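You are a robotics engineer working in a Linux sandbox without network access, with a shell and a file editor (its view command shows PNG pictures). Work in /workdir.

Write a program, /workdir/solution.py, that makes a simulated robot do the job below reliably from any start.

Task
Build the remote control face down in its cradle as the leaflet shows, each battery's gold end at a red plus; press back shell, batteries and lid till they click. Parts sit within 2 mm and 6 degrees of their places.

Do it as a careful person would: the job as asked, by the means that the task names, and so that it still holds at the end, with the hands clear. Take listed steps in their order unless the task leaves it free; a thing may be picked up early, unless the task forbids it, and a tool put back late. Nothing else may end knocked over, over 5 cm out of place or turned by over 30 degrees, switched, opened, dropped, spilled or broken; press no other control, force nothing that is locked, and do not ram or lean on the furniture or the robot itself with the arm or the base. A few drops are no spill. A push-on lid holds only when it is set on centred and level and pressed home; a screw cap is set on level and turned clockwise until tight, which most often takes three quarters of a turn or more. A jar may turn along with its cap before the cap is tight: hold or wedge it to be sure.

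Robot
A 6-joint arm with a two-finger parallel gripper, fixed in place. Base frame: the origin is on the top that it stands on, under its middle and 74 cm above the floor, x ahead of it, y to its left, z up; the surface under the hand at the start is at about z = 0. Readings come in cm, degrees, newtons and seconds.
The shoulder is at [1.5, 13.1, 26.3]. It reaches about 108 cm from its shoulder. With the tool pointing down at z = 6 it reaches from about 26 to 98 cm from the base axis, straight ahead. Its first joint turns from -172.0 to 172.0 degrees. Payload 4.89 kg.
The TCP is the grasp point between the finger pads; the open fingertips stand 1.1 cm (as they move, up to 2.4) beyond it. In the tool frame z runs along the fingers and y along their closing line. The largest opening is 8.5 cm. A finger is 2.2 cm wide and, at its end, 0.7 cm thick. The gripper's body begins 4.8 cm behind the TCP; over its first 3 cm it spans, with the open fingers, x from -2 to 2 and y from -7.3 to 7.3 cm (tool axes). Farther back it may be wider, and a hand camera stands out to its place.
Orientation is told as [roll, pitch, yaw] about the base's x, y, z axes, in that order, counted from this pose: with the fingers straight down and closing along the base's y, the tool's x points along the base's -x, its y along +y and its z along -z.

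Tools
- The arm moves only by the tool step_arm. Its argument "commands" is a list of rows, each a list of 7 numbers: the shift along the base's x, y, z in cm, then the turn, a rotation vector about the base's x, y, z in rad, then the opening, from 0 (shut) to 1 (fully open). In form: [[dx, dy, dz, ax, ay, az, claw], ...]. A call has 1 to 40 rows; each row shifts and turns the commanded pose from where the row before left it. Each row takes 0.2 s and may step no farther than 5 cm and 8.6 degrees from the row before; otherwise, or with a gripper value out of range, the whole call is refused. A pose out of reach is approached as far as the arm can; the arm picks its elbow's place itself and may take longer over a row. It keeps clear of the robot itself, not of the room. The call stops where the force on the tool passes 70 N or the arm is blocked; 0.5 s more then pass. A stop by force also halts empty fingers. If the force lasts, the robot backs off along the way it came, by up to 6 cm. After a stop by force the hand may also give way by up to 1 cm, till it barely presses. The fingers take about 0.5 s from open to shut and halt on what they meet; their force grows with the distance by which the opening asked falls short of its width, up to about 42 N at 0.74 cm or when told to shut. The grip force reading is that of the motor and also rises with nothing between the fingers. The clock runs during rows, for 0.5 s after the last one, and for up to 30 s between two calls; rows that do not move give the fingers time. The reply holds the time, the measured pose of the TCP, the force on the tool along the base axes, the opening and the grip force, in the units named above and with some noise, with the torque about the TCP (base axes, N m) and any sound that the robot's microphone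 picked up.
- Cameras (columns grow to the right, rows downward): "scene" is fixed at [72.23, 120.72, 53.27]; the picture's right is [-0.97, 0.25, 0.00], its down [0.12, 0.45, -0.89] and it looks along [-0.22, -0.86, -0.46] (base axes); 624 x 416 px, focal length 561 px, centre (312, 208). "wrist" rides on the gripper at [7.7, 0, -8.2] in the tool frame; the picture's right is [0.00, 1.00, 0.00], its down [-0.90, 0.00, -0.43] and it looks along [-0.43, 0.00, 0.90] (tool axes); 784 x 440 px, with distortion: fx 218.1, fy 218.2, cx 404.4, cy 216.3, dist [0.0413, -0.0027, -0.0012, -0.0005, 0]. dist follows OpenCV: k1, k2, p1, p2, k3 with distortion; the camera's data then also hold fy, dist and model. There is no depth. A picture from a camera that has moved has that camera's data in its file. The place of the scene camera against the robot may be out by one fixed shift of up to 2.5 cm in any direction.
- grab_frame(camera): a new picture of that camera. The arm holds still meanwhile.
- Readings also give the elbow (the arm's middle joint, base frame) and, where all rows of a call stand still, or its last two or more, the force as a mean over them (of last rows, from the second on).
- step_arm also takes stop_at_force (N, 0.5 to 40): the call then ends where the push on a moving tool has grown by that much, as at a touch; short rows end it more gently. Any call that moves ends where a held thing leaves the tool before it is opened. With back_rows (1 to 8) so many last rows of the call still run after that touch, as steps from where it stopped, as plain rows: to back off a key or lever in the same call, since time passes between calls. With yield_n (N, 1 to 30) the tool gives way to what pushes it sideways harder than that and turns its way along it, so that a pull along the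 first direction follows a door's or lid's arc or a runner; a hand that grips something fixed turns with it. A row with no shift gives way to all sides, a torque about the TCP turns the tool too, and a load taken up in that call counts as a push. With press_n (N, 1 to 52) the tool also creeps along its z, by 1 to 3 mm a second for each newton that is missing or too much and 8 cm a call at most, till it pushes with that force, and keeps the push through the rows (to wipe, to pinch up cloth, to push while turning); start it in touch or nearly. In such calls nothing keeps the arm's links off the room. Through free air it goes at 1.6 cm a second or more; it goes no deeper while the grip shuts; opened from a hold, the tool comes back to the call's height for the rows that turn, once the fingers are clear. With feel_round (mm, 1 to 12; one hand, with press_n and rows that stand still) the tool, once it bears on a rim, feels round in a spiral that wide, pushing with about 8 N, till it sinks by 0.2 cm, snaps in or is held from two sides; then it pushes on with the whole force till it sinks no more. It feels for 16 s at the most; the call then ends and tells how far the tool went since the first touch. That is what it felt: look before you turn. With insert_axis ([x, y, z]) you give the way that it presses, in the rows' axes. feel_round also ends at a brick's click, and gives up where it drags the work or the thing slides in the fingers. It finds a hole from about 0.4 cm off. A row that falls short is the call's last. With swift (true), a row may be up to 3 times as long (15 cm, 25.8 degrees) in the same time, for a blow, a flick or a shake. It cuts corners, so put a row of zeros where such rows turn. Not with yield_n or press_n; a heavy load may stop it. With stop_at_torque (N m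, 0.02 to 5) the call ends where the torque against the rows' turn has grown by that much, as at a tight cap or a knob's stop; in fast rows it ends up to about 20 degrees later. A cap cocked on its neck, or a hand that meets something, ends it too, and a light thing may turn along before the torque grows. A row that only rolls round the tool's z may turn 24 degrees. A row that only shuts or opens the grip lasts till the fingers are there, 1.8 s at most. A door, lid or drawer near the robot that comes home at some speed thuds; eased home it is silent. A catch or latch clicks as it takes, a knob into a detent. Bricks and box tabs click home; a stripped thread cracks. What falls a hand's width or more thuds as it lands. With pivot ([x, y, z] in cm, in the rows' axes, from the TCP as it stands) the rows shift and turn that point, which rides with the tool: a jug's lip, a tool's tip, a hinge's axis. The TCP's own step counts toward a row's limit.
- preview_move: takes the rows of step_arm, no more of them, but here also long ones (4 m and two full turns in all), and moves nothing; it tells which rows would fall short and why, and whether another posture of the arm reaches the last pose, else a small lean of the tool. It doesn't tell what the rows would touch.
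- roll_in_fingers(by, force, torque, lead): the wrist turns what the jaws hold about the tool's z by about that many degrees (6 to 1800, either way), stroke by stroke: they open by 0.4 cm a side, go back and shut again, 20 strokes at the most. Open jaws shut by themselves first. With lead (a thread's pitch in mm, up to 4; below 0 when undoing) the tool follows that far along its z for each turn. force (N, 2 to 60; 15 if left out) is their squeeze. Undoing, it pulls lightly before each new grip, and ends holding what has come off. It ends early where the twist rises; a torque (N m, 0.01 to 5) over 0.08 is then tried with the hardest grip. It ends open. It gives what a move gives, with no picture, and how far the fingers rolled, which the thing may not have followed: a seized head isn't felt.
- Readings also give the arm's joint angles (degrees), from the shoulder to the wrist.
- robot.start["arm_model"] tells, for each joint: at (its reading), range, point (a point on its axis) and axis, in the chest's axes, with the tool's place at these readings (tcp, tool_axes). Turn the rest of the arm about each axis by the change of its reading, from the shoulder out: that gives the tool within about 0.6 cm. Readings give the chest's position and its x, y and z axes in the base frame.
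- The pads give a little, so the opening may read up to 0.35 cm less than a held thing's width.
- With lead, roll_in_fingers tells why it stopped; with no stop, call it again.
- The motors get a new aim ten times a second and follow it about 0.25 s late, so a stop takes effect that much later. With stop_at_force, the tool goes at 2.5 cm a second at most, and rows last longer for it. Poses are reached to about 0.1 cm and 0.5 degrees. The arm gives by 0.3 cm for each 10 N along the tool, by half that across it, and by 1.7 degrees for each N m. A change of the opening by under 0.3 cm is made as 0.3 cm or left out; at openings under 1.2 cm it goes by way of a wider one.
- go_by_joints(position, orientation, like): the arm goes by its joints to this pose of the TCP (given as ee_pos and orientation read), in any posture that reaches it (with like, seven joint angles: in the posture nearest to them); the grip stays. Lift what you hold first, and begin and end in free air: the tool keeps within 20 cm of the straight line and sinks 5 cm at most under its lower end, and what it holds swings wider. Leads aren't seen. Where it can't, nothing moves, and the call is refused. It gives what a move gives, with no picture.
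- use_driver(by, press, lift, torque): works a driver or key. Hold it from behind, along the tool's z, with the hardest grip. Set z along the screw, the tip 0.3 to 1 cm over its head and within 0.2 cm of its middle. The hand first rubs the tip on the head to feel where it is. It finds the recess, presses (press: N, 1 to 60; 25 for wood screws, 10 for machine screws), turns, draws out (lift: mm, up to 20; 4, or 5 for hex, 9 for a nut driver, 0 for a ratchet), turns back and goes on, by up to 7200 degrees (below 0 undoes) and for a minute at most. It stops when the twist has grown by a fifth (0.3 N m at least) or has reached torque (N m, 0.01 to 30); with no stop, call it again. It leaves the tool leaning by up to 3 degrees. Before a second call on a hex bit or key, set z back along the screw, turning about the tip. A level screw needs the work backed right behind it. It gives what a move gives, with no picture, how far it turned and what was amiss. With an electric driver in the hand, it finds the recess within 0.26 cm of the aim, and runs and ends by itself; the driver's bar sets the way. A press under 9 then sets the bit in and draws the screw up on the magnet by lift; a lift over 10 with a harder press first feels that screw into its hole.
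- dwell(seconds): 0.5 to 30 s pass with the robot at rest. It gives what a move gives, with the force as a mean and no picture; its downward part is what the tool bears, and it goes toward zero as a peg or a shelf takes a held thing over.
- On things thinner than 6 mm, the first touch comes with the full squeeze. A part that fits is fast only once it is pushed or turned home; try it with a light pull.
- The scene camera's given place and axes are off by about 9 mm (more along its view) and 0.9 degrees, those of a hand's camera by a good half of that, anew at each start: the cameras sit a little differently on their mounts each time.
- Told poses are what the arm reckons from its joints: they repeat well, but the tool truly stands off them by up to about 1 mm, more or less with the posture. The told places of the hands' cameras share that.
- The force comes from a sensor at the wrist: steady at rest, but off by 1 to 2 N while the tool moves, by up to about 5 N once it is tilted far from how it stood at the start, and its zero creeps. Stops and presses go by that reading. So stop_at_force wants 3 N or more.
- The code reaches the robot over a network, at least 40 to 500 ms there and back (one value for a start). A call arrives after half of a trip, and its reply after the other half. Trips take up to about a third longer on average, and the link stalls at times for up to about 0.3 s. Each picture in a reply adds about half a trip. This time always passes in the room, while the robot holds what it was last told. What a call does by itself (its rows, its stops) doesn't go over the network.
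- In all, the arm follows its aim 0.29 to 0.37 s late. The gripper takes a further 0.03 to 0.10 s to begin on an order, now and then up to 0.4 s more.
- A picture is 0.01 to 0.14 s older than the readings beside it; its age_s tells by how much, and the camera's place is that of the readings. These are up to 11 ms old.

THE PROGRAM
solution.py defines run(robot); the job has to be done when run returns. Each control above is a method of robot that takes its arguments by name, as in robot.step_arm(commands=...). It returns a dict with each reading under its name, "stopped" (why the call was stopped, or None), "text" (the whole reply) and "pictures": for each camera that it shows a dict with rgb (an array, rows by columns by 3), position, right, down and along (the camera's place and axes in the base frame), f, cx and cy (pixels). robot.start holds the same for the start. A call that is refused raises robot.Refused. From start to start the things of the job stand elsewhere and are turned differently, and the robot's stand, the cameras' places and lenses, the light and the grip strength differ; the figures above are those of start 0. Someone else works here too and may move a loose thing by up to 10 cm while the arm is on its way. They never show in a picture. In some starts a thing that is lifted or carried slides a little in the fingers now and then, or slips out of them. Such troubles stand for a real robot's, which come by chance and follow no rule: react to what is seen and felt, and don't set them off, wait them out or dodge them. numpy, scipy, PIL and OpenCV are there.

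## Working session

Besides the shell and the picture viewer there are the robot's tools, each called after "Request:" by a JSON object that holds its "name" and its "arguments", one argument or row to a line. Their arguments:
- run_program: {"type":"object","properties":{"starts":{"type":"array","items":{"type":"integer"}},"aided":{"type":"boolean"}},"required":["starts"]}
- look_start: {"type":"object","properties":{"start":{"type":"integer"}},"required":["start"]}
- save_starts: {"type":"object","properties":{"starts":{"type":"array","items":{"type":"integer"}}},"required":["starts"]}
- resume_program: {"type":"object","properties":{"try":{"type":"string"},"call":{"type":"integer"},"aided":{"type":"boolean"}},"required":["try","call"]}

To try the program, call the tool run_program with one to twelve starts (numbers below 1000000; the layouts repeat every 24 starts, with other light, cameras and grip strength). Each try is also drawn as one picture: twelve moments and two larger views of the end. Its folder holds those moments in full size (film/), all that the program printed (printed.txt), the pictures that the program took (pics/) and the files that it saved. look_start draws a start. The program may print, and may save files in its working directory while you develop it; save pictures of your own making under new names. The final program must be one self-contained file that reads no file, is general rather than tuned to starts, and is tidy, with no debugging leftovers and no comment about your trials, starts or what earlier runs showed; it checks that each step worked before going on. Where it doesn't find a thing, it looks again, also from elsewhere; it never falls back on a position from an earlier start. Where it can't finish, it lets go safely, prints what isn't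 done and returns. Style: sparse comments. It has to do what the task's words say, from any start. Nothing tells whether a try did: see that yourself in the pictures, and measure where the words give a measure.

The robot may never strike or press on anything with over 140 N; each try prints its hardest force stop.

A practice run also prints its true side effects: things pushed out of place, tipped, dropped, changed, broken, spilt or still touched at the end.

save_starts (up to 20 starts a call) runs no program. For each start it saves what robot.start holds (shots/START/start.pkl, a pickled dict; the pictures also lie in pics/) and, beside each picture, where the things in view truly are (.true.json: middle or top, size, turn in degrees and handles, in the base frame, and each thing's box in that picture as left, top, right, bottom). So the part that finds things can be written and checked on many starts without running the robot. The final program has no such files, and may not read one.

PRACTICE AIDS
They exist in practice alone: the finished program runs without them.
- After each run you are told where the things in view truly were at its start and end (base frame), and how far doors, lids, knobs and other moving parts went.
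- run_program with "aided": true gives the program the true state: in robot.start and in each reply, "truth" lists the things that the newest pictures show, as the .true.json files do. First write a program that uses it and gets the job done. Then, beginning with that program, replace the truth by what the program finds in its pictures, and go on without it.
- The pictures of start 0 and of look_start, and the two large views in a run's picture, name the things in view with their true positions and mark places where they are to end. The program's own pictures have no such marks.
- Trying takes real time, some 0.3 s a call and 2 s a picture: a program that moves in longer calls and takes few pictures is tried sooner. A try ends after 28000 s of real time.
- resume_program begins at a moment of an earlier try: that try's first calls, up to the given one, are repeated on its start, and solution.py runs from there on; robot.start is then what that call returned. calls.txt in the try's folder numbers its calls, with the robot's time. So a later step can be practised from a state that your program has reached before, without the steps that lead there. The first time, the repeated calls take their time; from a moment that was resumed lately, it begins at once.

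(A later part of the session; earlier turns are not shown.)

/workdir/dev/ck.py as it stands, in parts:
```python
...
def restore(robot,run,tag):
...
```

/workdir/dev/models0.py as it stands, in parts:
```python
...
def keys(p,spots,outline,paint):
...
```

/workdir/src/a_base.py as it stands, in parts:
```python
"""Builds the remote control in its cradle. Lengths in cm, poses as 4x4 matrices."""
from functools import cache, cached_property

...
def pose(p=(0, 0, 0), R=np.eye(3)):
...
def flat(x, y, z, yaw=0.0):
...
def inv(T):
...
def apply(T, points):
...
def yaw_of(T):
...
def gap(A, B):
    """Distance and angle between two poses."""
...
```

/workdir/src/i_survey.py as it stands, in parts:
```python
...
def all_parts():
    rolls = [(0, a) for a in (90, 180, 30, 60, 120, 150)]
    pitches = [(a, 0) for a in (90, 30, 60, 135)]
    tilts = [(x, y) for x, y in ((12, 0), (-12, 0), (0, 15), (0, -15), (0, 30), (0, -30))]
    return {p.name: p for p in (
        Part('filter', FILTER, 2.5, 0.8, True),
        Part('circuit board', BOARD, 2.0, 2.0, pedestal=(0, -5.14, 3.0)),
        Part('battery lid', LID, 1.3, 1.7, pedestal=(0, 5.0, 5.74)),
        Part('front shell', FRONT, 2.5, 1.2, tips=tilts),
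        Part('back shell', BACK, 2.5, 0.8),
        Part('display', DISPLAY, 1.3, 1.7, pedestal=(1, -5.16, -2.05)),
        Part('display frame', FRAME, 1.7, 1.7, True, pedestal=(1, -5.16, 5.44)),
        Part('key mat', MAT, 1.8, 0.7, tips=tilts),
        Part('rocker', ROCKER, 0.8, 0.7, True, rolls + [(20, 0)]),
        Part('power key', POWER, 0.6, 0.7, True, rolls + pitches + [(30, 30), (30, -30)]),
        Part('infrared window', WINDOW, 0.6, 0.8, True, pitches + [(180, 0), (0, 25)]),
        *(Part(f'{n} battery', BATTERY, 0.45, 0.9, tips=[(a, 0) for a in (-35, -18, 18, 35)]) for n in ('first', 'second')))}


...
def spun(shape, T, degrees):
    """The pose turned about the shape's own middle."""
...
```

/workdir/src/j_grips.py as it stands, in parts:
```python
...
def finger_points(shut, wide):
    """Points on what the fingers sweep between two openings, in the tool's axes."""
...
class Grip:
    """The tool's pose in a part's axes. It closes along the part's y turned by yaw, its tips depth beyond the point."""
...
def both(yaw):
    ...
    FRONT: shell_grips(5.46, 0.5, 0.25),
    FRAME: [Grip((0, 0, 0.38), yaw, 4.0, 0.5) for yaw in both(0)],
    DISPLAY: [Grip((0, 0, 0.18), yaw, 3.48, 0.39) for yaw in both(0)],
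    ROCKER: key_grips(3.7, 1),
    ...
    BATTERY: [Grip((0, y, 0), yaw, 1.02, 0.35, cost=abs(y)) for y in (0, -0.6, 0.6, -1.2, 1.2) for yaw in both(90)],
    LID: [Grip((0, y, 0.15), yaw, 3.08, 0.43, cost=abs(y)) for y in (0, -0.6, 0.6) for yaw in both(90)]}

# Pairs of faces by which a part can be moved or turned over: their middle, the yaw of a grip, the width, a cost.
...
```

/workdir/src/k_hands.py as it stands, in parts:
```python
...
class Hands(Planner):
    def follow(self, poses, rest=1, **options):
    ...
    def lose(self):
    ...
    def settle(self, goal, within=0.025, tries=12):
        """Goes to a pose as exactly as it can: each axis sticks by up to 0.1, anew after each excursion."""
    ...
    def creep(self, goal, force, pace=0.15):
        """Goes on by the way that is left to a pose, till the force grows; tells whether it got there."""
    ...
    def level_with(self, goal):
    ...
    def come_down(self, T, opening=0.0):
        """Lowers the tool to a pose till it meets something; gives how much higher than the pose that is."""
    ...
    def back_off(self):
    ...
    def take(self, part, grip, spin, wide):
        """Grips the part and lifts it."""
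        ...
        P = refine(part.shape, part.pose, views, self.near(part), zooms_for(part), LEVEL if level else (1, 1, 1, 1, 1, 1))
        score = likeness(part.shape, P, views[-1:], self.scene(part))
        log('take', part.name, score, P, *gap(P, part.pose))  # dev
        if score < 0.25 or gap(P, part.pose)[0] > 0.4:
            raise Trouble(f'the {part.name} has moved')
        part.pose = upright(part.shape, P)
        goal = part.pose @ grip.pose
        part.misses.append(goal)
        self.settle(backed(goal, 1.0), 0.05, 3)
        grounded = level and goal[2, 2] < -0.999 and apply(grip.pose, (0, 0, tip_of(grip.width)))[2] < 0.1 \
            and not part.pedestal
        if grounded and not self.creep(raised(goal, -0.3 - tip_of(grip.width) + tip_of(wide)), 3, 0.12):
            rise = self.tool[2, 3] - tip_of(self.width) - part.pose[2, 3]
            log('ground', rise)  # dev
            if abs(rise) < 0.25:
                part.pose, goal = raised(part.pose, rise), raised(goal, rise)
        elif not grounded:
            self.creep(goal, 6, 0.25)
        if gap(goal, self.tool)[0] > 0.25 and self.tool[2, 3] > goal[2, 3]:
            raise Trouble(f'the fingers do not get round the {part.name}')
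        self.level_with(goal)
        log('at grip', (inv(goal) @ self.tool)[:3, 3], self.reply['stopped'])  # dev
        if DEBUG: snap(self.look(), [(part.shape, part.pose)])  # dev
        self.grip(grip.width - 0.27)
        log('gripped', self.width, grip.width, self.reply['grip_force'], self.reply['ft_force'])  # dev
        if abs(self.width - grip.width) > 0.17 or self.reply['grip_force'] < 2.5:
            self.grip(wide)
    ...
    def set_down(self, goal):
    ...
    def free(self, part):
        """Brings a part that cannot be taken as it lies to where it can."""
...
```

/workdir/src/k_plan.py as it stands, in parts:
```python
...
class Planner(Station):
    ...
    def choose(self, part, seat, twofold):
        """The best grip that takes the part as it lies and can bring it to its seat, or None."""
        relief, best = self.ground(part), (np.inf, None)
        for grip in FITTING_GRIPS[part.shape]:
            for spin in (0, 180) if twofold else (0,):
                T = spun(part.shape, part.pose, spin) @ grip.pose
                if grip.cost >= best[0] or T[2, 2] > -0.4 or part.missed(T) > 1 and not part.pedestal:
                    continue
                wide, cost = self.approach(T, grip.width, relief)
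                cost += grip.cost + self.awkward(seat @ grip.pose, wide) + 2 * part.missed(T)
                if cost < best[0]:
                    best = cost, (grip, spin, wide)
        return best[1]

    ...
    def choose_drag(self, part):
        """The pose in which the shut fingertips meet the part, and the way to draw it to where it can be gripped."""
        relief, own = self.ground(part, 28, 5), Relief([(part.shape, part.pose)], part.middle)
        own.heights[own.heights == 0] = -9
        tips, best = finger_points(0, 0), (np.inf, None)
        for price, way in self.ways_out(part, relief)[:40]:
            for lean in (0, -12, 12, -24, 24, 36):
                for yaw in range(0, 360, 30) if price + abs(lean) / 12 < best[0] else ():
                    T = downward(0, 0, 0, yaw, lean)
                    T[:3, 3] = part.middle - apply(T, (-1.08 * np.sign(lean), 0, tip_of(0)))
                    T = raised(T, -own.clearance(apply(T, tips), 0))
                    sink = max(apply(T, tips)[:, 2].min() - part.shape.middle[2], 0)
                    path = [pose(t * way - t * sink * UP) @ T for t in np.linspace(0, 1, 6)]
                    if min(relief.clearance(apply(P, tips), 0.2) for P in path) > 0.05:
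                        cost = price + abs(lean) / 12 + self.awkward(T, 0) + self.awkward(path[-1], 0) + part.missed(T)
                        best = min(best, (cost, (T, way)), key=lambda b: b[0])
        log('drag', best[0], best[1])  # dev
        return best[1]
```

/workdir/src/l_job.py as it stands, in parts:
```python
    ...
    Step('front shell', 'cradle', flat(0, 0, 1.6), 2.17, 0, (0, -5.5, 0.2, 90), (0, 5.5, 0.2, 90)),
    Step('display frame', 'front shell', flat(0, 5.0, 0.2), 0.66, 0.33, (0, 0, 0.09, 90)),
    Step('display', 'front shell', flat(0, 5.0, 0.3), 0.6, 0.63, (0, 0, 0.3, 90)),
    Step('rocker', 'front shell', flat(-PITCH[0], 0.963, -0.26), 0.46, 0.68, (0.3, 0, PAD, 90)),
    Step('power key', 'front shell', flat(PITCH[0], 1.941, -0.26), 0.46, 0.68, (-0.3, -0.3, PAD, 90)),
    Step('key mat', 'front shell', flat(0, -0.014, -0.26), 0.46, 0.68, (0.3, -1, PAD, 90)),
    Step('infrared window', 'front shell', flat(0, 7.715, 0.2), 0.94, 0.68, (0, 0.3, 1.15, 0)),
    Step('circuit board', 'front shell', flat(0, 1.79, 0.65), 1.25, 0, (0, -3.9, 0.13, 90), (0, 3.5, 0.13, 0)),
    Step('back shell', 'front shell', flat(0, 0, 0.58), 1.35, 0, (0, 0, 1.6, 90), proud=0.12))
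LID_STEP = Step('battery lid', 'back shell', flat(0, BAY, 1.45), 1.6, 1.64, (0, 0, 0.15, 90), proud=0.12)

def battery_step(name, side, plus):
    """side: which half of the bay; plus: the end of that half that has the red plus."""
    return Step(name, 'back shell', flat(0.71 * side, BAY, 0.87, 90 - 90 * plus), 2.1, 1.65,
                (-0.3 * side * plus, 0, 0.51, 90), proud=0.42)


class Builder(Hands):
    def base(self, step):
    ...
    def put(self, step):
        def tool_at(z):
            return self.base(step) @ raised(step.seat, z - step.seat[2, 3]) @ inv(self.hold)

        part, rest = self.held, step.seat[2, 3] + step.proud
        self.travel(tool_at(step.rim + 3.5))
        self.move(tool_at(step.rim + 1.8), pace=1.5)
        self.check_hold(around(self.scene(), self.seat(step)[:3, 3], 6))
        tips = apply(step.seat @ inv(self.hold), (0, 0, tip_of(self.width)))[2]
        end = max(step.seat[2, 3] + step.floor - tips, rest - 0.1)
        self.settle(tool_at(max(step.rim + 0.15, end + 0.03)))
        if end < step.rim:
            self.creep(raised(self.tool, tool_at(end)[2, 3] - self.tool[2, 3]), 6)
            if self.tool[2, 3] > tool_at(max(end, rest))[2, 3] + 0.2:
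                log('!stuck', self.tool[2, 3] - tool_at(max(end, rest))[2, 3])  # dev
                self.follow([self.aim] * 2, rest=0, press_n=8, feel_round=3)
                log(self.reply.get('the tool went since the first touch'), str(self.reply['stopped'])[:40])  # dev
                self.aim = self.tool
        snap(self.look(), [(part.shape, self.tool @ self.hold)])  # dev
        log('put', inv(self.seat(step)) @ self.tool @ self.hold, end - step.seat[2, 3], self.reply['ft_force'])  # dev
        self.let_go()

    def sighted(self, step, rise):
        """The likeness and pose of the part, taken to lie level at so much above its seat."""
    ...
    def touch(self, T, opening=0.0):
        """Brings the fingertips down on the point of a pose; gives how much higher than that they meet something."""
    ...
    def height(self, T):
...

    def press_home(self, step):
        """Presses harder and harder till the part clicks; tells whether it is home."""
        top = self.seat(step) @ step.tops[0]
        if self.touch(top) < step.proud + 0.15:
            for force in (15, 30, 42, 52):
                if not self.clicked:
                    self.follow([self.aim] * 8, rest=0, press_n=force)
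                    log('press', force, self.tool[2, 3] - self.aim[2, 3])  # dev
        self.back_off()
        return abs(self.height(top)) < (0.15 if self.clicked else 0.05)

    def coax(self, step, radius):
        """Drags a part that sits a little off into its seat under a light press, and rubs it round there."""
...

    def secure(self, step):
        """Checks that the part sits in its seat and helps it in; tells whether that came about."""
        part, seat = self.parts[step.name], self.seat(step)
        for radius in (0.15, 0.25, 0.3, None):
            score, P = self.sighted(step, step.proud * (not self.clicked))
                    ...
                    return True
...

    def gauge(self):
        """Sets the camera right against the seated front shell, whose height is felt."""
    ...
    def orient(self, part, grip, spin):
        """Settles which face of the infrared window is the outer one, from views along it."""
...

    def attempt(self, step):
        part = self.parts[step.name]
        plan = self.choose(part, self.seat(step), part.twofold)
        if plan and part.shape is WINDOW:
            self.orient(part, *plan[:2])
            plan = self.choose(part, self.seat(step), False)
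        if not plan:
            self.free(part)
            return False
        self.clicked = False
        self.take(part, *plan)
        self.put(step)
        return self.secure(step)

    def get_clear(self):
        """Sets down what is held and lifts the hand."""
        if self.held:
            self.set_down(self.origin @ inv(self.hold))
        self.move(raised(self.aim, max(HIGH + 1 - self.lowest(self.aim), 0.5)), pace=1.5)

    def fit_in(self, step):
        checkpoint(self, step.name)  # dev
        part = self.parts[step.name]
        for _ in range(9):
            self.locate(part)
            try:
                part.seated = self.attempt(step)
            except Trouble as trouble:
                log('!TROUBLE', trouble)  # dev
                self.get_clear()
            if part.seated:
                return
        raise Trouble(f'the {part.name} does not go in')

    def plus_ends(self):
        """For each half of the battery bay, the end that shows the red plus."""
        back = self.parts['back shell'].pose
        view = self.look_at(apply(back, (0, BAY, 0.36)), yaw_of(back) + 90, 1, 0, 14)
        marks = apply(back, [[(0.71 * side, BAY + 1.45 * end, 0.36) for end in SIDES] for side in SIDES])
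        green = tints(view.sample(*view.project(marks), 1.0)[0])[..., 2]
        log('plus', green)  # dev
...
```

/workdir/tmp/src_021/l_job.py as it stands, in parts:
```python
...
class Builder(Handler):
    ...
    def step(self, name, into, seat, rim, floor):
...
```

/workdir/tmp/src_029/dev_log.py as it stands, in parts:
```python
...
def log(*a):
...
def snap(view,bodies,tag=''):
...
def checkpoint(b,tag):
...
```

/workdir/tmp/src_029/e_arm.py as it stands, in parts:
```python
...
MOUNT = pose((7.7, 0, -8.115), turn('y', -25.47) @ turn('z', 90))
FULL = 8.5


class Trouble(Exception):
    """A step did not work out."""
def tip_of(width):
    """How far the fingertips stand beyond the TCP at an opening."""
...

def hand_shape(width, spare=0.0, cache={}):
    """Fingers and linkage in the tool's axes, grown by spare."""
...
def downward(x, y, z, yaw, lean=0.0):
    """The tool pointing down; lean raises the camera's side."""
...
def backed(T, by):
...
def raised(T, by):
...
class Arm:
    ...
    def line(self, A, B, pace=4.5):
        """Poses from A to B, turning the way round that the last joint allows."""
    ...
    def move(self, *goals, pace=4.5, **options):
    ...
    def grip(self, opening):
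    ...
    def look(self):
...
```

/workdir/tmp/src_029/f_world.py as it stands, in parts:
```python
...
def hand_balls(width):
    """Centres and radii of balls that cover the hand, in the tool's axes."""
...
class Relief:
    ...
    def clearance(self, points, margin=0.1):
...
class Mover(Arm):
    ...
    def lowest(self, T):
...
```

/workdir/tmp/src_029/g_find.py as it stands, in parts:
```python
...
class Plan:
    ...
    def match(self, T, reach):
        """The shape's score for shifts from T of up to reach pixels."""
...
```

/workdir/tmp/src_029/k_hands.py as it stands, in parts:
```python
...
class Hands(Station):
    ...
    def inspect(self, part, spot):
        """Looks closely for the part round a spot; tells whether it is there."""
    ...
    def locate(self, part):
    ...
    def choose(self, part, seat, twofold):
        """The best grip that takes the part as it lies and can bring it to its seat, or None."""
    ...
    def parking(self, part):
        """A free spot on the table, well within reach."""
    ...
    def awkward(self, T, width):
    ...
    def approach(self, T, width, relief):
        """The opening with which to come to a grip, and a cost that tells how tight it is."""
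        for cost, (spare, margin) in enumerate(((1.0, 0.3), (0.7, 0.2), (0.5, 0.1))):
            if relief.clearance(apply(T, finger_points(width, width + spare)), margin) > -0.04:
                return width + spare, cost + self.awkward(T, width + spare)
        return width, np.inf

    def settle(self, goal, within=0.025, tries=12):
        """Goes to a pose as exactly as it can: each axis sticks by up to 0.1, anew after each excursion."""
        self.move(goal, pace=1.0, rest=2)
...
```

Request:
{"name": "resume_program", "arguments": {
  "try": "029_start49",
  "call": 287,
  "aided": true
}}

```text
start 49: the program ran to its end; ended at 550 s after 73 calls; force stops 0; side effects: none; picture: runs/032_start49/film.png
truly, at the start (base frame, cm): front shell middle [79.0, -22.9, 1.2], turned 162.0 degrees; display frame middle [73.2, -22.5, 1.7], turned 173.0 degrees; display middle [73.8, -15.0, 1.7], turned 178.0 degrees; key mat middle [23.9, -22.4, 0.9], turned 14.0 degrees; temperature rocker middle [49.7, -5.6, 0.4], turned -84.0 degrees; power key middle [54.6, 2.7, 0.4], turned -95.0 degrees; infrared window middle [58.3, -1.3, 0.6], turned -159.0 degrees; circuit board middle [38.8, -17.5, 2.1], turned -170.0 degrees; back shell middle [92.0, -10.8, 0.8], turned 171.0 degrees; black battery middle [30.2, -15.3, 1.5], turned -168.0 degrees; black battery middle [24.5, -32.4, 0.5], turned -178.0 degrees; battery lid middle [29.5, -22.4, 1.7], turned -168.0 degrees; remote control leaflet middle [52.1, -47.7, 13.3], turned 175.0 degrees; parts board middle [68.4, -16.6, 0.8], turned 176.0 degrees; parts board middle [33.1, -15.6, 0.8], turned -168.0 degrees
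truly, at the end (base frame, cm): front shell middle [51.0, -17.9, 2.2], turned -180.0 degrees; display frame middle [50.9, -22.9, 2.0], turned 180.0 degrees; display middle [50.9, -22.9, 2.1], turned -180.0 degrees; key mat middle [51.0, -18.0, 1.8], turned -180.0 degrees; temperature rocker middle [52.7, -18.9, 1.8], turned 0.0 degrees; power key middle [49.2, -19.9, 1.8], turned -2.0 degrees; infrared window middle [58.3, -1.3, 0.6], turned -159.0 degrees; circuit board middle [38.8, -17.5, 2.1], turned -170.0 degrees; back shell middle [92.0, -10.8, 0.8], turned 171.0 degrees; black battery middle [30.2, -15.3, 1.5], turned -168.0 degrees; black battery middle [24.5, -32.4, 0.5], turned -178.0 degrees; battery lid middle [29.5, -22.4, 1.7], turned -168.0 degrees; parts board middle [33.1, -15.6, 0.8], turned -168.0 degrees; parts board middle [68.4, -16.6, 0.8], turned 176.0 degrees; remote control leaflet middle [52.1, -47.7, 13.3], turned 175.0 degrees; clogged filter middle [14.5, -16.9, 0.8], turned -90.0 degrees
```

```bash
cd /workdir; dev/L | cut -c1-200
```

```text
== checkpoint key_mat call 287
inspect key mat .54 (23.99 -22.33 .48 y13.7 t13.2) # 1
shift 1.46 [(24.18 -22.34 3.11 y178.5 t163.4) (63.84 10.97 2.61 y9.1 t170.0) (63.91 10.20 .09 y99.1 t0.0)]
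take key mat .44 (24.02 -22.36 .48 y13.8 t14.3) .05 1.04
at grip [.04 .04 .02] None
gripped 3.36 3.41 8.00 [-.30 -.60 -.60]
inspect key mat .50 (63.93 10.20 -.08 y98.8 t0.2) # 2
take key mat .62 (63.94 10.19 -.08 y98.8 t0.0) .01 .07
ground .01
at grip [-.03 -.01 -.01] None
gripped 5.60 5.60 8.50 [-.40 -.80 -.30]
hold .36 [.00 -.01 -.11] [-.03 .05 .00] 5.60 8.10 # 3 # 4
put (-.02 .03 .88 y0.1 t0.0) .87 [-.20 -.30 -.10]
sighted .48 (-.04 .03 .00 y-.1 t0.0) # 5
touch .08
```

```bash
cd /workdir; cat > dev/T <<'E'
#!/usr/bin/env python3
"""T run numbers : touch and sighted statistics per step (first sighting of each put)"""
import sys,glob,re,collections,numpy as np
A=collections.defaultdict(list); B=collections.defaultdict(list)
for n in sys.argv[1:]:
  for r in sorted(glob.glob(f'/workdir/runs/{n}_*')):
    try: txt=open(r+'/log.txt').read()
    except OSError: continue
    for sec in txt.split('== checkpoint ')[1:]:
        name=sec.split()[0]; last=sec[sec.rfind('\nsighted'):]
        if 'sighted' not in last or '\n!' in last: continue
        A[name].append([float(x) for x in re.findall(r'\ntouch (\S+)',last)])
        m=re.match(r'\nsighted (\S+) \((\S+) (\S+) \S+ y(\S+)',last); B[name].append([float(x) for x in m.groups()])
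np.set_printoptions(precision=2,suppress=True)
for k,v in A.items():
    n=max(set(map(len,v)),key=lambda l:sum(len(x)==l for x in v)); t=np.array([x for x in v if len(x)==n]); b=np.array(B[k])
    print('%-16s n%d'%(k,len(v)),'touch',' '.join('%.2f/%.2f/%.2f'%(c.min(),c.mean(),c.max()) for c in t.T).replace('0.','.'),'| score>%.2f'%b[:,0].min(),'xy',b[:,1:3].mean(0),'max',np.abs(b[:,1:]).max(0))
E
chmod +x dev/T; dev/T 029 030 031 032; dev/L 029_start53 | sed -n '/checkpoint back/,$p' | head -42 | cut -c1-120 | grep -v "^at grip\|^gripped\|^take\|^hold"
```

```text
front_shell      n6 touch -.19/-.03/.02 -.17/-.03/.03 -.19/-.04/.02 | score>0.77 xy [-0.04 -0.02] max [0.16 0.06 0.4 ]
display_frame    n5 touch .01/.03/.05 | score>0.57 xy [0.02 0.02] max [0.05 0.02 0.5 ]
display          n5 touch .00/.03/.06 | score>0.78 xy [0.02 0.03] max [0.04 0.07 1.1 ]
rocker           n5 touch .04/.07/.09 | score>0.54 xy [0.01 0.01] max [0.03 0.03 0.6 ]
power_key        n5 touch .05/.07/.08 | score>0.49 xy [-0.    0.02] max [0.04 0.03 2.4 ]
key_mat          n4 touch .05/.08/.10 | score>0.48 xy [0.01 0.01] max [0.06 0.03 0.9 ]
infrared_window  n3 touch .04/.05/.05 | score>0.55 xy [0.02 0.01] max [0.04 0.05 1.5 ]
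circuit_board    n3 touch .02/.04/.05 .03/.04/.06 | score>0.72 xy [-0.02  0.03] max [0.04 0.05 0.4 ]
back_shell       n3 touch .17/.17/.17 .05/.06/.07 | score>0.76 xy [0.01 0.02] max [0.06 0.02 0.2 ]
first_battery    n1 touch .42/.42/.42 .02/.02/.02 | score>0.60 xy [-0.06  0.07] max [0.06 0.07 1.  ]
== checkpoint back_shell call 469
inspect back shell .89 (87.71 43.70 -.01 y-91.2 t0.5) # 36
put (-.02 .03 .25 y-.1 t0.4) .02 [-.20 -.70 1.90]
sighted .67 (-.03 .03 .00 y-.0 t0.0) # 39
touch .37
touch .35
inspect back shell .66 (55.88 23.44 2.38 y-135.0 t0.4) # 40
touch -.26
!coax (-.03 .06 .00 y-.1 t0.0) -.02
sighted .76 (.06 .02 .00 y-.2 t0.0) # 41
touch .17
press 15 -.06
heard snap
press 30 -.21
touch .06
plus [[-.33 -.01] [.00 -.36]]
== checkpoint first_battery call 547
inspect first battery .71 (38.87 10.69 1.30 y126.4 t48.8) # 42
ground -.55
put (.00 -.02 1.14 y-.4 t0.0) 1.15 [-.40 -.20 1.10]
sighted .60 (-.06 .07 .00 y1.0 t0.0) # 45
touch .42
heard snap
press 15 -.45
touch .02
== checkpoint second_battery call 595
inspect second battery .66 (32.66 31.63 .50 y-130.2 t3.3) # 46
ground -.52
put (-.02 -.01 1.16 y0.3 t0.3) 1.14 [-.20 -.10 .50]
sighted .60 (.02 .25 .00 y-.3 t0.0) # 49
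```

```bash
cd /workdir/src; python - <<'E'
def sub(f,a,b,n=1):
    s=open(f).read(); assert s.count(a)>=1,(f,a); open(f,'w').write(s.replace(a,b) if n==0 else s.replace(a,b,n))
f='l_job.py'
sub(f,"(0, 0, 0.09, 90)","(0, 0, 0.12, 90)")
sub(f,"0.6, 0.63, (0, 0, 0.3, 90)","0.6, 0.63, (0, 0, 0.33, 90)")
sub(f,"PAD, 90)","0.87, 90)",0)
sub(f,"(0, 0.3, 1.15, 0)","(0, 0.3, 1.2, 0)")
sub(f,"(0, -3.9, 0.13, 90), (0, 3.5, 0.13, 0)","(0, -3.9, 0.17, 90), (0, 3.5, 0.17, 0)")
sub(f,"(0, 0, 1.6, 90), proud","(0, 0, 1.65, 90), proud")
sub(f,"0, 0.51, 90), proud=0.42","0, 0.53, 90), proud=0.42")
sub(f,"(0, 0, 0.15, 90), proud=0.12)","(0, 0, 0.2, 90), proud=0.12)")
s=open(f).read()
a=s.index("    def secure(self"); b=s.index("    def gauge(self")
s=s[:a]+'''    def at_seat(self, step):
        """Whether the part lies in or on its seat, roughly."""
        part, seat = self.parts[step.name], self.seat(step)
        if part.twofold and gap(part.pose, seat)[1] > 90:
            part.pose = spun(part.shape, part.pose, 180)
        far, askew = gap(part.pose, seat)
        return far < 1.2 and askew < 30

    def is_home(self, step, P, leeway):
        """Feels whether a part that is seen at P is down in its seat; what has to click is pressed home."""
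        part, seat = self.parts[step.name], self.seat(step)
        far, askew = np.linalg.norm((P - seat)[:2, 3]), gap(P, seat)[1]
        if far > (0.4 if part.shape is BATTERY else 0.17 + leeway) or askew > 4.5:
            return False
        if part.shape is FRONT:
            heights = [self.height(P @ top) for top in step.tops]
            return np.ptp(heights) < 0.08 + leeway and abs(heights[0]) < 0.33
        if step.proud:
            return self.press_home(step, leeway)
        return all(abs(self.height(seat @ top)) < 0.075 + leeway for top in step.tops)

    def secure(self, step):
        """Checks that the part sits in its seat and helps it in; tells whether that came about."""
        part = self.parts[step.name]
        for k, radius in enumerate((0.15, 0.25, 0.3, None)):
            score, P = self.sighted(step, step.proud * (not self.clicked))
            if score > 0.12 and self.is_home(step, P, 0.02 * k):
                part.pose = P if part.shape is FRONT else self.seat(step)
                return True
            part.pose = P
            seen = self.inspect(part, part.middle) or score > 0.12
            if not (seen and radius and self.at_seat(step)):
                return False
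            self.coax(step, radius)

'''+s[b:]
a=s.index("    def attempt(self"); b=s.index("    def plus_ends(self")
s=s[:a]+'''    def attempt(self, step):
        part = self.parts[step.name]
        plan = self.choose(part, self.seat(step), part.twofold)
        if plan and part.shape is WINDOW:
            if self.at_seat(step):
                part.pose = spun(WINDOW, part.pose, 180)
            else:
                self.orient(part, *plan[:2])
            plan = self.choose(part, self.seat(step), False)
        if not plan:
            self.free(part)
            return False
        self.clicked = False
        self.take(part, *plan)
        self.put(step)
        return self.secure(step)

    def get_clear(self):
        """Sets down what is held and lifts the hand."""
        if self.held:
            with suppress(Trouble):
                self.set_down(self.origin @ inv(self.hold))
        self.move(raised(self.aim, max(HIGH + 1 - self.lowest(self.aim), 0.5)), pace=1.5)

    def fit_in(self, step):
        checkpoint(self, step.name)  # dev
        part, troubled = self.parts[step.name], False
        self.clicked = False
        for _ in range(12):
            self.locate(part)
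            try:
                part.seated = self.secure(step) if troubled and self.at_seat(step) else self.attempt(step)
                troubled = False
            except Trouble as trouble:
                log('!TROUBLE', trouble)  # dev
                self.get_clear()
                troubled = True
            if part.seated:
                return
        raise Trouble(f'the {part.name} does not go in')

'''+s[b:]
open(f,'w').write(s)
sub(f,"def press_home(self, step):","def press_home(self, step, leeway):")
sub(f,"if self.touch(top) < step.proud + 0.15:","if self.touch(top) < step.proud + 0.12 + leeway:")
sub(f,"(0.15 if self.clicked else 0.05)","(0.15 + leeway if self.clicked else 0.04)")
sub('a_base.py',"from functools","from contextlib import suppress\nfrom functools")
f='k_hands.py'
sub(f,"""        grounded = level and goal[2, 2] < -0.999 and apply(grip.pose, (0, 0, tip_of(grip.width)))[2] < 0.1 \\
            and not part.pedestal
""","""        low = part.shape.low[2]
        grounded = level and goal[2, 2] < -0.999 and 0 < apply(grip.pose, (0, 0, tip_of(grip.width)))[2] - low < 0.1
""")
sub(f,"- part.pose[2, 3]\n            log('ground'","- part.pose[2, 3] - low\n            log('ground'")
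E
cd ..; grep checkpoint runs/029_start48/log.txt; cat > solution.py <<'E'
import sys; sys.path[:0]=['/workdir/src','/workdir/dev']
from ck import *
def run(robot):
    b=restore(robot,'029_start48','display_frame')
    spots_={'display frame':(1,2,0),'display':(1,-1,-7),'battery lid':None}
    for name in ('display','display frame','battery lid'):
        p=b.parts[name]; b.locate(p)
        plan=b.choose(p,p.pose,p.twofold); b.take(p,*plan)
        spot=b.parking(p); P=flat(*spot[:2],0.0,yaw_of(p.pose))
        b.set_down(raised(P,.3)@inv(b.hold)); 
        g0=plan[0]; yaw=90 if name=='battery lid' else 0
        for lean,press in ((0,0),(0,5),(30,0),(30,5),(50,0),(50,5)):
            b.locate(p)
            opts=[]
            for y in (yaw,yaw+180):
                T=downward(0,0,0,y,lean); T[:3,3]=-apply(T,(-1.08*np.sign(lean),0,tip_of(g0.width)))
                T=flat(*p.pose[:2,3],0,yaw_of(p.pose))@T; opts.append((b.awkward(T,g0.width+.5),y,T))
            c,y,T=min(opts,key=lambda o:o[0])
            if c>100: log('no',lean); continue
            h=b.come_down(T,g0.width+.5)
            if press:
                b.opening=g0.width-.27; b.follow([b.aim]*5,rest=0,press_n=press)
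            else:
                b.level_with(raised(b.tool,.06)); b.grip(g0.width-.27)
            w,f,ft=b.width,b.reply['grip_force'],b.reply['ft_force']
            at=b.aim
            b.move(raised(b.aim,1),pace=.3); b.move(raised(b.aim,2),pace=1); b.move(pose((3,0,0))@b.aim,b.aim)
            log('TEST',name,lean,press,'w',g0.width,w,f,ft,'->',b.width,b.reply['grip_force'])
            snap(b.look(),[(p.shape,p.pose)])
            b.move(raised(at,.15),pace=1); b.grip(g0.width+.6); b.back_off()
E
```

```text
== checkpoint front_shell call 27
== checkpoint display_frame call 103
== checkpoint display call 146
== checkpoint rocker call 186
== checkpoint power_key call 231
== checkpoint key_mat call 295
== checkpoint infrared_window call 337
== checkpoint circuit_board call 386
== checkpoint back_shell call 431
== checkpoint first_battery call 478
```

Request:
{"name": "resume_program", "arguments": {
  "try": "029_start48",
  "call": 103,
  "aided": true
}}

```text
start 48: the program crashed; ended at 469 s after 164 calls; force stops 0; side effects: none; picture: runs/033_start48/film.png
truly, at the start (base frame, cm): front shell middle [54.9, 52.3, 0.6], turned 115.0 degrees; display frame middle [75.5, 41.1, 1.7], turned -138.0 degrees; display middle [70.2, 46.4, 1.7], turned -133.0 degrees; key mat middle [49.6, -0.7, 0.4], turned -86.0 degrees; temperature rocker middle [45.6, 42.7, 0.4], turned -23.0 degrees; power key middle [86.7, 50.7, 0.4], turned 141.0 degrees; infrared window middle [29.1, 20.0, 0.6], turned 19.0 degrees; circuit board middle [50.6, 15.6, 2.1], turned -144.0 degrees; back shell middle [74.5, 57.9, 0.8], turned -119.0 degrees; black battery middle [40.7, 15.6, 1.5], turned 28.0 degrees; black battery middle [34.6, 29.8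, 0.5], turned 65.0 degrees; battery lid middle [44.3, 7.2, 1.7], turned -142.0 degrees
truly, at the end (base frame, cm): front shell middle [55.8, 30.5, 2.2], turned -135.0 degrees; display frame middle [54.9, 42.7, 0.8], turned -133.0 degrees; display middle [34.6, 48.9, 0.2], turned -133.0 degrees; temperature rocker middle [45.6, 42.7, 0.4], turned -23.0 degrees; power key middle [86.7, 50.7, 0.4], turned 141.0 degrees; infrared window middle [29.1, 20.0, 0.6], turned 19.0 degrees; circuit board middle [50.6, 15.6, 2.1], turned -144.0 degrees; back shell middle [74.5, 57.9, 0.8], turned -119.0 degrees; black battery middle [40.7, 15.6, 1.5], turned 28.0 degrees; black battery middle [34.6, 29.8, 0.5], turned 65.0 degrees; battery lid middle [44.3, 7.2, 1.7], turned -142.0 degrees; parts board middle [68.0, 41.3, 0.8], turned -135.0 degrees; parts board middle [44.7, 14.8, 0.8], turned -142.0 degrees; remote control leaflet middle [76.6, 12.1, 13.3], turned -129.0 degrees; clogged filter middle [29.3, 5.4, 0.8], turned -45.0 degrees
Traceback (most recent call last):
  File "solution.py", line 10, in run
    b.set_down(raised(P,.3)@inv(b.hold));
    ~~~~~~~~~~^^^^^^^^^^^^^^^^^^^^^^^^^^
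  File "/workdir/src/k_hands.py", line 142, in set_down
    self.travel(raised(goal, HIGH))
    ~~~~~~~~~~~^^^^^^^^^^^^^^^^^^^^
  File "/workdir/src/f_world.py", line 81, in travel
    if self.follow(path):
       ~~~~~~~~~~~^^^^^^
  File "/workdir/src/k_hands.py", line 10, in follow
    self.lose()
    ~~~~~~~~~^^
  File "/workdir/src/k_hands.py", line 18, in lose
    raise Trouble(f'the {part.name} has slipped out')
e_arm.Trouble: the display frame has slipped out
```

```bash
cd /workdir; dev/L | grep "TEST\|^no\|inspect\|!" | cut -c1-200
```

```text
inspect display .83 (70.27 46.44 1.52 y-133.1 t0.7) # 1
inspect display .88 (34.73 48.96 .01 y-133.2 t1.4) # 2
TEST display 0 0 w 3.48 3.43 18.70 [.20 -.70 1.40] -> 3.43 18.70 # 3
inspect display .89 (34.68 48.96 .00 y-133.3 t1.2) # 4
TEST display 0 5 w 3.48 3.43 19.20 [.10 -.30 3.30] -> 3.43 19.30 # 5
inspect display .89 (34.69 49.02 .00 y-133.0 t1.7) # 6
TEST display 30 0 w 3.48 3.43 18.60 [.10 .20 -.90] -> 3.43 18.50 # 7
inspect display .90 (34.69 49.01 .02 y-133.3 t0.3) # 8
TEST display 30 5 w 3.48 3.48 18.50 [1.30 2.10 3.30] -> 3.48 18.40 # 9
inspect display .89 (34.72 48.99 .00 y-133.1 t1.6) # 10
TEST display 50 0 w 3.48 3.48 18.90 [1.30 -.30 1.30] -> 3.43 18.60 # 11
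inspect display .90 (34.69 48.95 .01 y-133.4 t1.1) # 12
TEST display 50 5 w 3.48 3.48 19.00 [1.70 1.80 3.60] -> 3.48 19.30 # 13
inspect display frame .63 (75.62 41.15 1.51 y42.0 t0.9) # 14
```

```bash
cd /workdir; dev/L | tail -5 | cut -c1-200; tail -5 runs/033_start48/texts.txt | cut -c1-150; tail -5 runs/033_start48/calls.txt | cut -c1-200; sed -i "s/for name in ('display','display frame','battery lid')/for name in ('battery lid','display frame')/" solution.py
```

```text
inspect display frame .63 (75.62 41.15 1.51 y42.0 t0.9) # 14
take display frame .61 (75.59 41.13 1.51 y42.1 t0.0) .04 .18
at grip [.02 .03 .02] None
gripped 4.01 4.00 18.50 [-.60 -.60 .00]
lost (-19.17 15.57 3.48 y-.0 t0.3)
263 step_arm  ["joints allow a turn about the tool's z of"]
264 step_arm  ["joints allow a turn about the tool's z of"]
265 step_arm  ["joints allow a turn about the tool's z of"]
266 step_arm  ["joints allow a turn about the tool's z of"]
267 step_arm stopped in row 6: the held thing left the tool; the commanded pose is now the measured one ["joints allow a turn about the tool's z of", 
263 463.0 s step_arm
264 464.7 s step_arm
265 466.1 s step_arm
266 467.5 s step_arm
267 469.3 s step_arm
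```

Request:
{"name": "resume_program", "arguments": {
  "try": "029_start48",
  "call": 103,
  "aided": true
}}

```text
start 48: the program ran to its end; ended at 658 s after 277 calls; force stops 0; side effects: none; picture: runs/034_start48/film.png
truly, at the start (base frame, cm): front shell middle [54.9, 52.3, 0.6], turned 115.0 degrees; display frame middle [75.5, 41.1, 1.7], turned -138.0 degrees; display middle [70.2, 46.4, 1.7], turned -133.0 degrees; key mat middle [49.6, -0.7, 0.4], turned -86.0 degrees; temperature rocker middle [45.6, 42.7, 0.4], turned -23.0 degrees; power key middle [86.7, 50.7, 0.4], turned 141.0 degrees; infrared window middle [29.1, 20.0, 0.6], turned 19.0 degrees; circuit board middle [50.6, 15.6, 2.1], turned -144.0 degrees; back shell middle [74.5, 57.9, 0.8], turned -119.0 degrees; black battery middle [40.7, 15.6, 1.5], turned 28.0 degrees; black battery middle [34.6, 29.8, 0.5], turned 65.0 degrees; battery lid middle [44.3, 7.2, 1.7], turned -142.0 degrees
truly, at the end (base frame, cm): front shell middle [55.8, 30.5, 2.2], turned -135.0 degrees; display frame middle [26.1, 40.1, 0.2], turned -138.0 degrees; display middle [70.2, 46.4, 1.7], turned -133.0 degrees; key mat middle [49.6, -0.7, 0.4], turned -86.0 degrees; temperature rocker middle [45.6, 42.7, 0.4], turned -23.0 degrees; power key middle [86.7, 50.7, 0.4], turned 141.0 degrees; infrared window middle [29.1, 20.0, 0.6], turned 19.0 degrees; circuit board middle [50.6, 15.6, 2.1], turned -144.0 degrees; back shell middle [74.5, 57.9, 0.8], turned -119.0 degrees; black battery middle [40.7, 15.6, 1.5], turned 28.0 degrees; black battery middle [34.6, 29.8, 0.5], turned 65.0 degrees; battery lid middle [37.1, 49.9, 0.1], turned -121.0 degrees; parts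 board middle [44.7, 14.8, 0.8], turned -142.0 degrees; clogged filter middle [29.3, 5.4, 0.8], turned -45.0 degrees; parts board middle [68.0, 41.3, 0.8], turned -135.0 degrees
```

```bash
cd /workdir; dev/L | grep "TEST\|^no\|inspect\|!" | cut -c1-200
```

```text
inspect battery lid .87 (44.38 7.15 1.63 y-142.6 t0.6) # 1
inspect battery lid .89 (34.77 48.94 .04 y-142.8 t0.8) # 2
TEST battery lid 0 0 w 3.08 2.88 .20 [.00 -.40 3.00] -> 2.88 .00 # 3
inspect battery lid .89 (34.77 48.95 .05 y-142.9 t1.5) # 4
TEST battery lid 0 5 w 3.08 2.81 .90 [-.40 -1.00 5.90] -> 2.81 .20 # 5
inspect battery lid .89 (34.98 49.12 .03 y-143.1 t0.7) # 6
TEST battery lid 30 0 w 3.08 3.00 16.90 [-.30 -.90 1.40] -> 3.00 17.10 # 7
inspect battery lid .89 (35.05 49.13 .06 y-142.8 t2.1) # 8
TEST battery lid 30 5 w 3.08 3.07 17.70 [-.30 .80 6.30] -> 2.83 .10 # 9
inspect battery lid .65 (37.08 49.91 .37 y-117.0 t1.7) # 10
TEST battery lid 50 0 w 3.08 3.07 18.50 [1.30 1.30 -.60] -> 3.07 18.90 # 11
inspect battery lid .90 (37.24 49.89 .04 y-121.5 t0.6) # 12
TEST battery lid 50 5 w 3.08 3.07 17.60 [.80 -.50 5.20] -> 3.07 18.50 # 13
inspect display frame .65 (75.61 41.14 1.52 y42.0 t0.7) # 14
inspect display frame .62 (26.22 40.46 .01 y42.1 t2.1) # 15
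TEST display frame 0 0 w 4.00 4.01 18.60 [.50 -1.10 3.10] -> 4.01 18.60 # 16
inspect display frame .64 (26.27 40.41 .02 y42.2 t1.7) # 17
TEST display frame 0 5 w 4.00 4.01 19.00 [-.90 -.80 3.90] -> 4.01 19.00 # 18
inspect display frame .66 (26.30 40.38 .02 y42.1 t1.7) # 19
TEST display frame 30 0 w 4.00 4.01 18.80 [.60 .40 -.10] -> 4.01 18.60 # 20
inspect display frame .63 (26.25 40.32 .01 y42.3 t2.3) # 21
TEST display frame 30 5 w 4.00 4.01 18.90 [2.00 .80 5.40] -> 4.01 18.80 # 22
inspect display frame .64 (26.22 40.22 .03 y42.4 t2.2) # 23
TEST display frame 50 0 w 4.00 4.01 18.80 [.60 .50 -1.60] -> 4.01 18.90 # 24
inspect display frame .65 (26.24 40.16 .03 y42.0 t1.4) # 25
TEST display frame 50 5 w 4.00 4.01 18.90 [1.40 1.90 4.60] -> 4.01 18.50 # 26
```

```bash
cd /workdir/src
python - <<'E'
def sub(f,a,b,n=1):
    s=open(f).read(); assert s.count(a)>=1,(f,a); open(f,'w').write(s.replace(a,b) if n==0 else s.replace(a,b,n))
f='j_grips.py'
sub(f,"FRAME: [Grip((0, 0, 0.38), yaw, 4.0, 0.5) for yaw in both(0)],","FRAME: [Grip((0, 0, 0.38), yaw, 4.0, depth, cost=cost) for yaw in both(0) for depth, cost in ((0.5, 0), (0.38, 3))],")
sub(f,"DISPLAY: [Grip((0, 0, 0.18), yaw, 3.48, 0.39) for yaw in both(0)],","DISPLAY: [Grip((0, 0, 0.18), yaw, 3.48, depth, cost=cost) for yaw in both(0) for depth, cost in ((0.39, 0), (0.18, 3))],")
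sub(f,"for y in (0, -0.6, 0.6) for yaw in both(90)]}","for y in (0, -0.6, 0.6) for yaw in both(90)]\n    + [Grip((0, 0, 0), yaw, 3.08, 0, lean, HALF_TIP, 6 - lean / 20) for yaw in both(90) for lean in (50, 40)]}")
sub('e_arm.py',"FULL = 8.5\n","FULL, HALF_TIP = 8.5, 1.08\n")
sub('e_arm.py',"def hand_shape(","""def tip_height(T, width):
    \"\"\"The height of the fingertips' lowest corner.\"\"\"
    return apply(T, [(k * HALF_TIP, 0, tip_of(width)) for k in SIDES])[:, 2].min()


def hand_shape(""")
sub('k_plan.py',"-1.08 * np.sign","-HALF_TIP * np.sign")
sub('k_plan.py',"""        for cost, (spare, margin) in enumerate(((1.0, 0.3), (0.7, 0.2), (0.5, 0.1))):
            if relief.clearance(apply(T, finger_points(width, width + spare)), margin) > -0.04:
                return width + spare, cost + self.awkward(T, width + spare)
        return width, np.inf
""","""        for cost, (spare, margin) in enumerate(((1.0, 0.3), (0.7, 0.2), (0.5, 0.1))):
            if relief.clearance(apply(T, finger_points(width, width + spare)), margin) > -0.04:
                balls = hand_balls(width + spare)[6:]
                if relief.clearance(apply(T, balls[:, :3]) - np.outer(balls[:, 3], UP), 1.5) > 0:
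                    return width + spare, cost + self.awkward(T, width + spare)
        return width, np.inf
""")
sub('k_plan.py'," > 1 and not part.pedestal:"," > 2:")
f='k_hands.py'
s=open(f).read(); a=s.index("        self.settle(backed(goal, 1.0), 0.05, 3)"); b=s.index("        if gap(goal, self.tool)[0] > 0.25")
s=s[:a]+'''        base = part.pose[2, 3] + part.shape.low[2]
        if level and -0.01 < tip_height(goal, grip.width) - base < 0.1:
            self.settle(raised(goal, 1.0), 0.05, 3)
            touched = not self.creep(raised(goal, base - 0.3 - tip_height(goal, wide)), 3, 0.12)
            rise = tip_height(self.tool, self.width) - base
            log('ground', rise)  # dev
            if touched and abs(rise) < 0.25:
                part.pose, goal = raised(part.pose, rise), raised(goal, rise)
        else:
            self.settle(backed(goal, 1.0), 0.05, 3)
            self.creep(goal, 6, 0.25)
'''+s[b:]
open(f,'w').write(s)
sub('l_job.py',"tips = apply(step.seat @ inv(self.hold), (0, 0, tip_of(self.width)))[2]","tips = tip_height(step.seat @ inv(self.hold), self.width)")
f='i_survey.py'
sub(f,"BOARD, 2.0, 2.0, pedestal","BOARD, 2.0, 2.0, tips=tilts, pedestal")
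sub(f,"LID, 1.3, 1.7, pedestal","LID, 1.3, 1.7, tips=tilts, pedestal")
sub(f,"BACK, 2.5, 0.8)","BACK, 2.5, 0.8, tips=tilts)")
sub(f,"DISPLAY, 1.3, 1.7, pedestal","DISPLAY, 1.3, 1.7, tips=tilts, pedestal")
sub(f,"FRAME, 1.7, 1.7, True, pedestal","FRAME, 1.7, 1.7, True, tilts, pedestal")
open('../dev/ck.py','a').write('''
DROP={}
_put=Builder.put
def put(self,step):
    if DROP.get(step.name) is not None:
        share=DROP.pop(step.name); P=self.base(step)@raised(step.seat,step.rim+3.5-step.seat[2,3])@inv(self.hold)
        path=self.line(self.aim,P); k=min(int(share*len(path)),len(path)-1); path=(path+[path[-1]]*2)[:k+2]
        rows=self.rows(path)
        for r in rows[k:]: r[6]=min(1,r[6]+.13)
        self.opening=rows[-1][6]*FULL; self.reply=self.robot.step_arm(commands=rows[:40]); self.aim=self.tool
        log('!INJECT',share); self.lose()
    return _put(self,step)
Builder.put=put
''')
E
cd ..; dev/R
```

```text
(no output)
```

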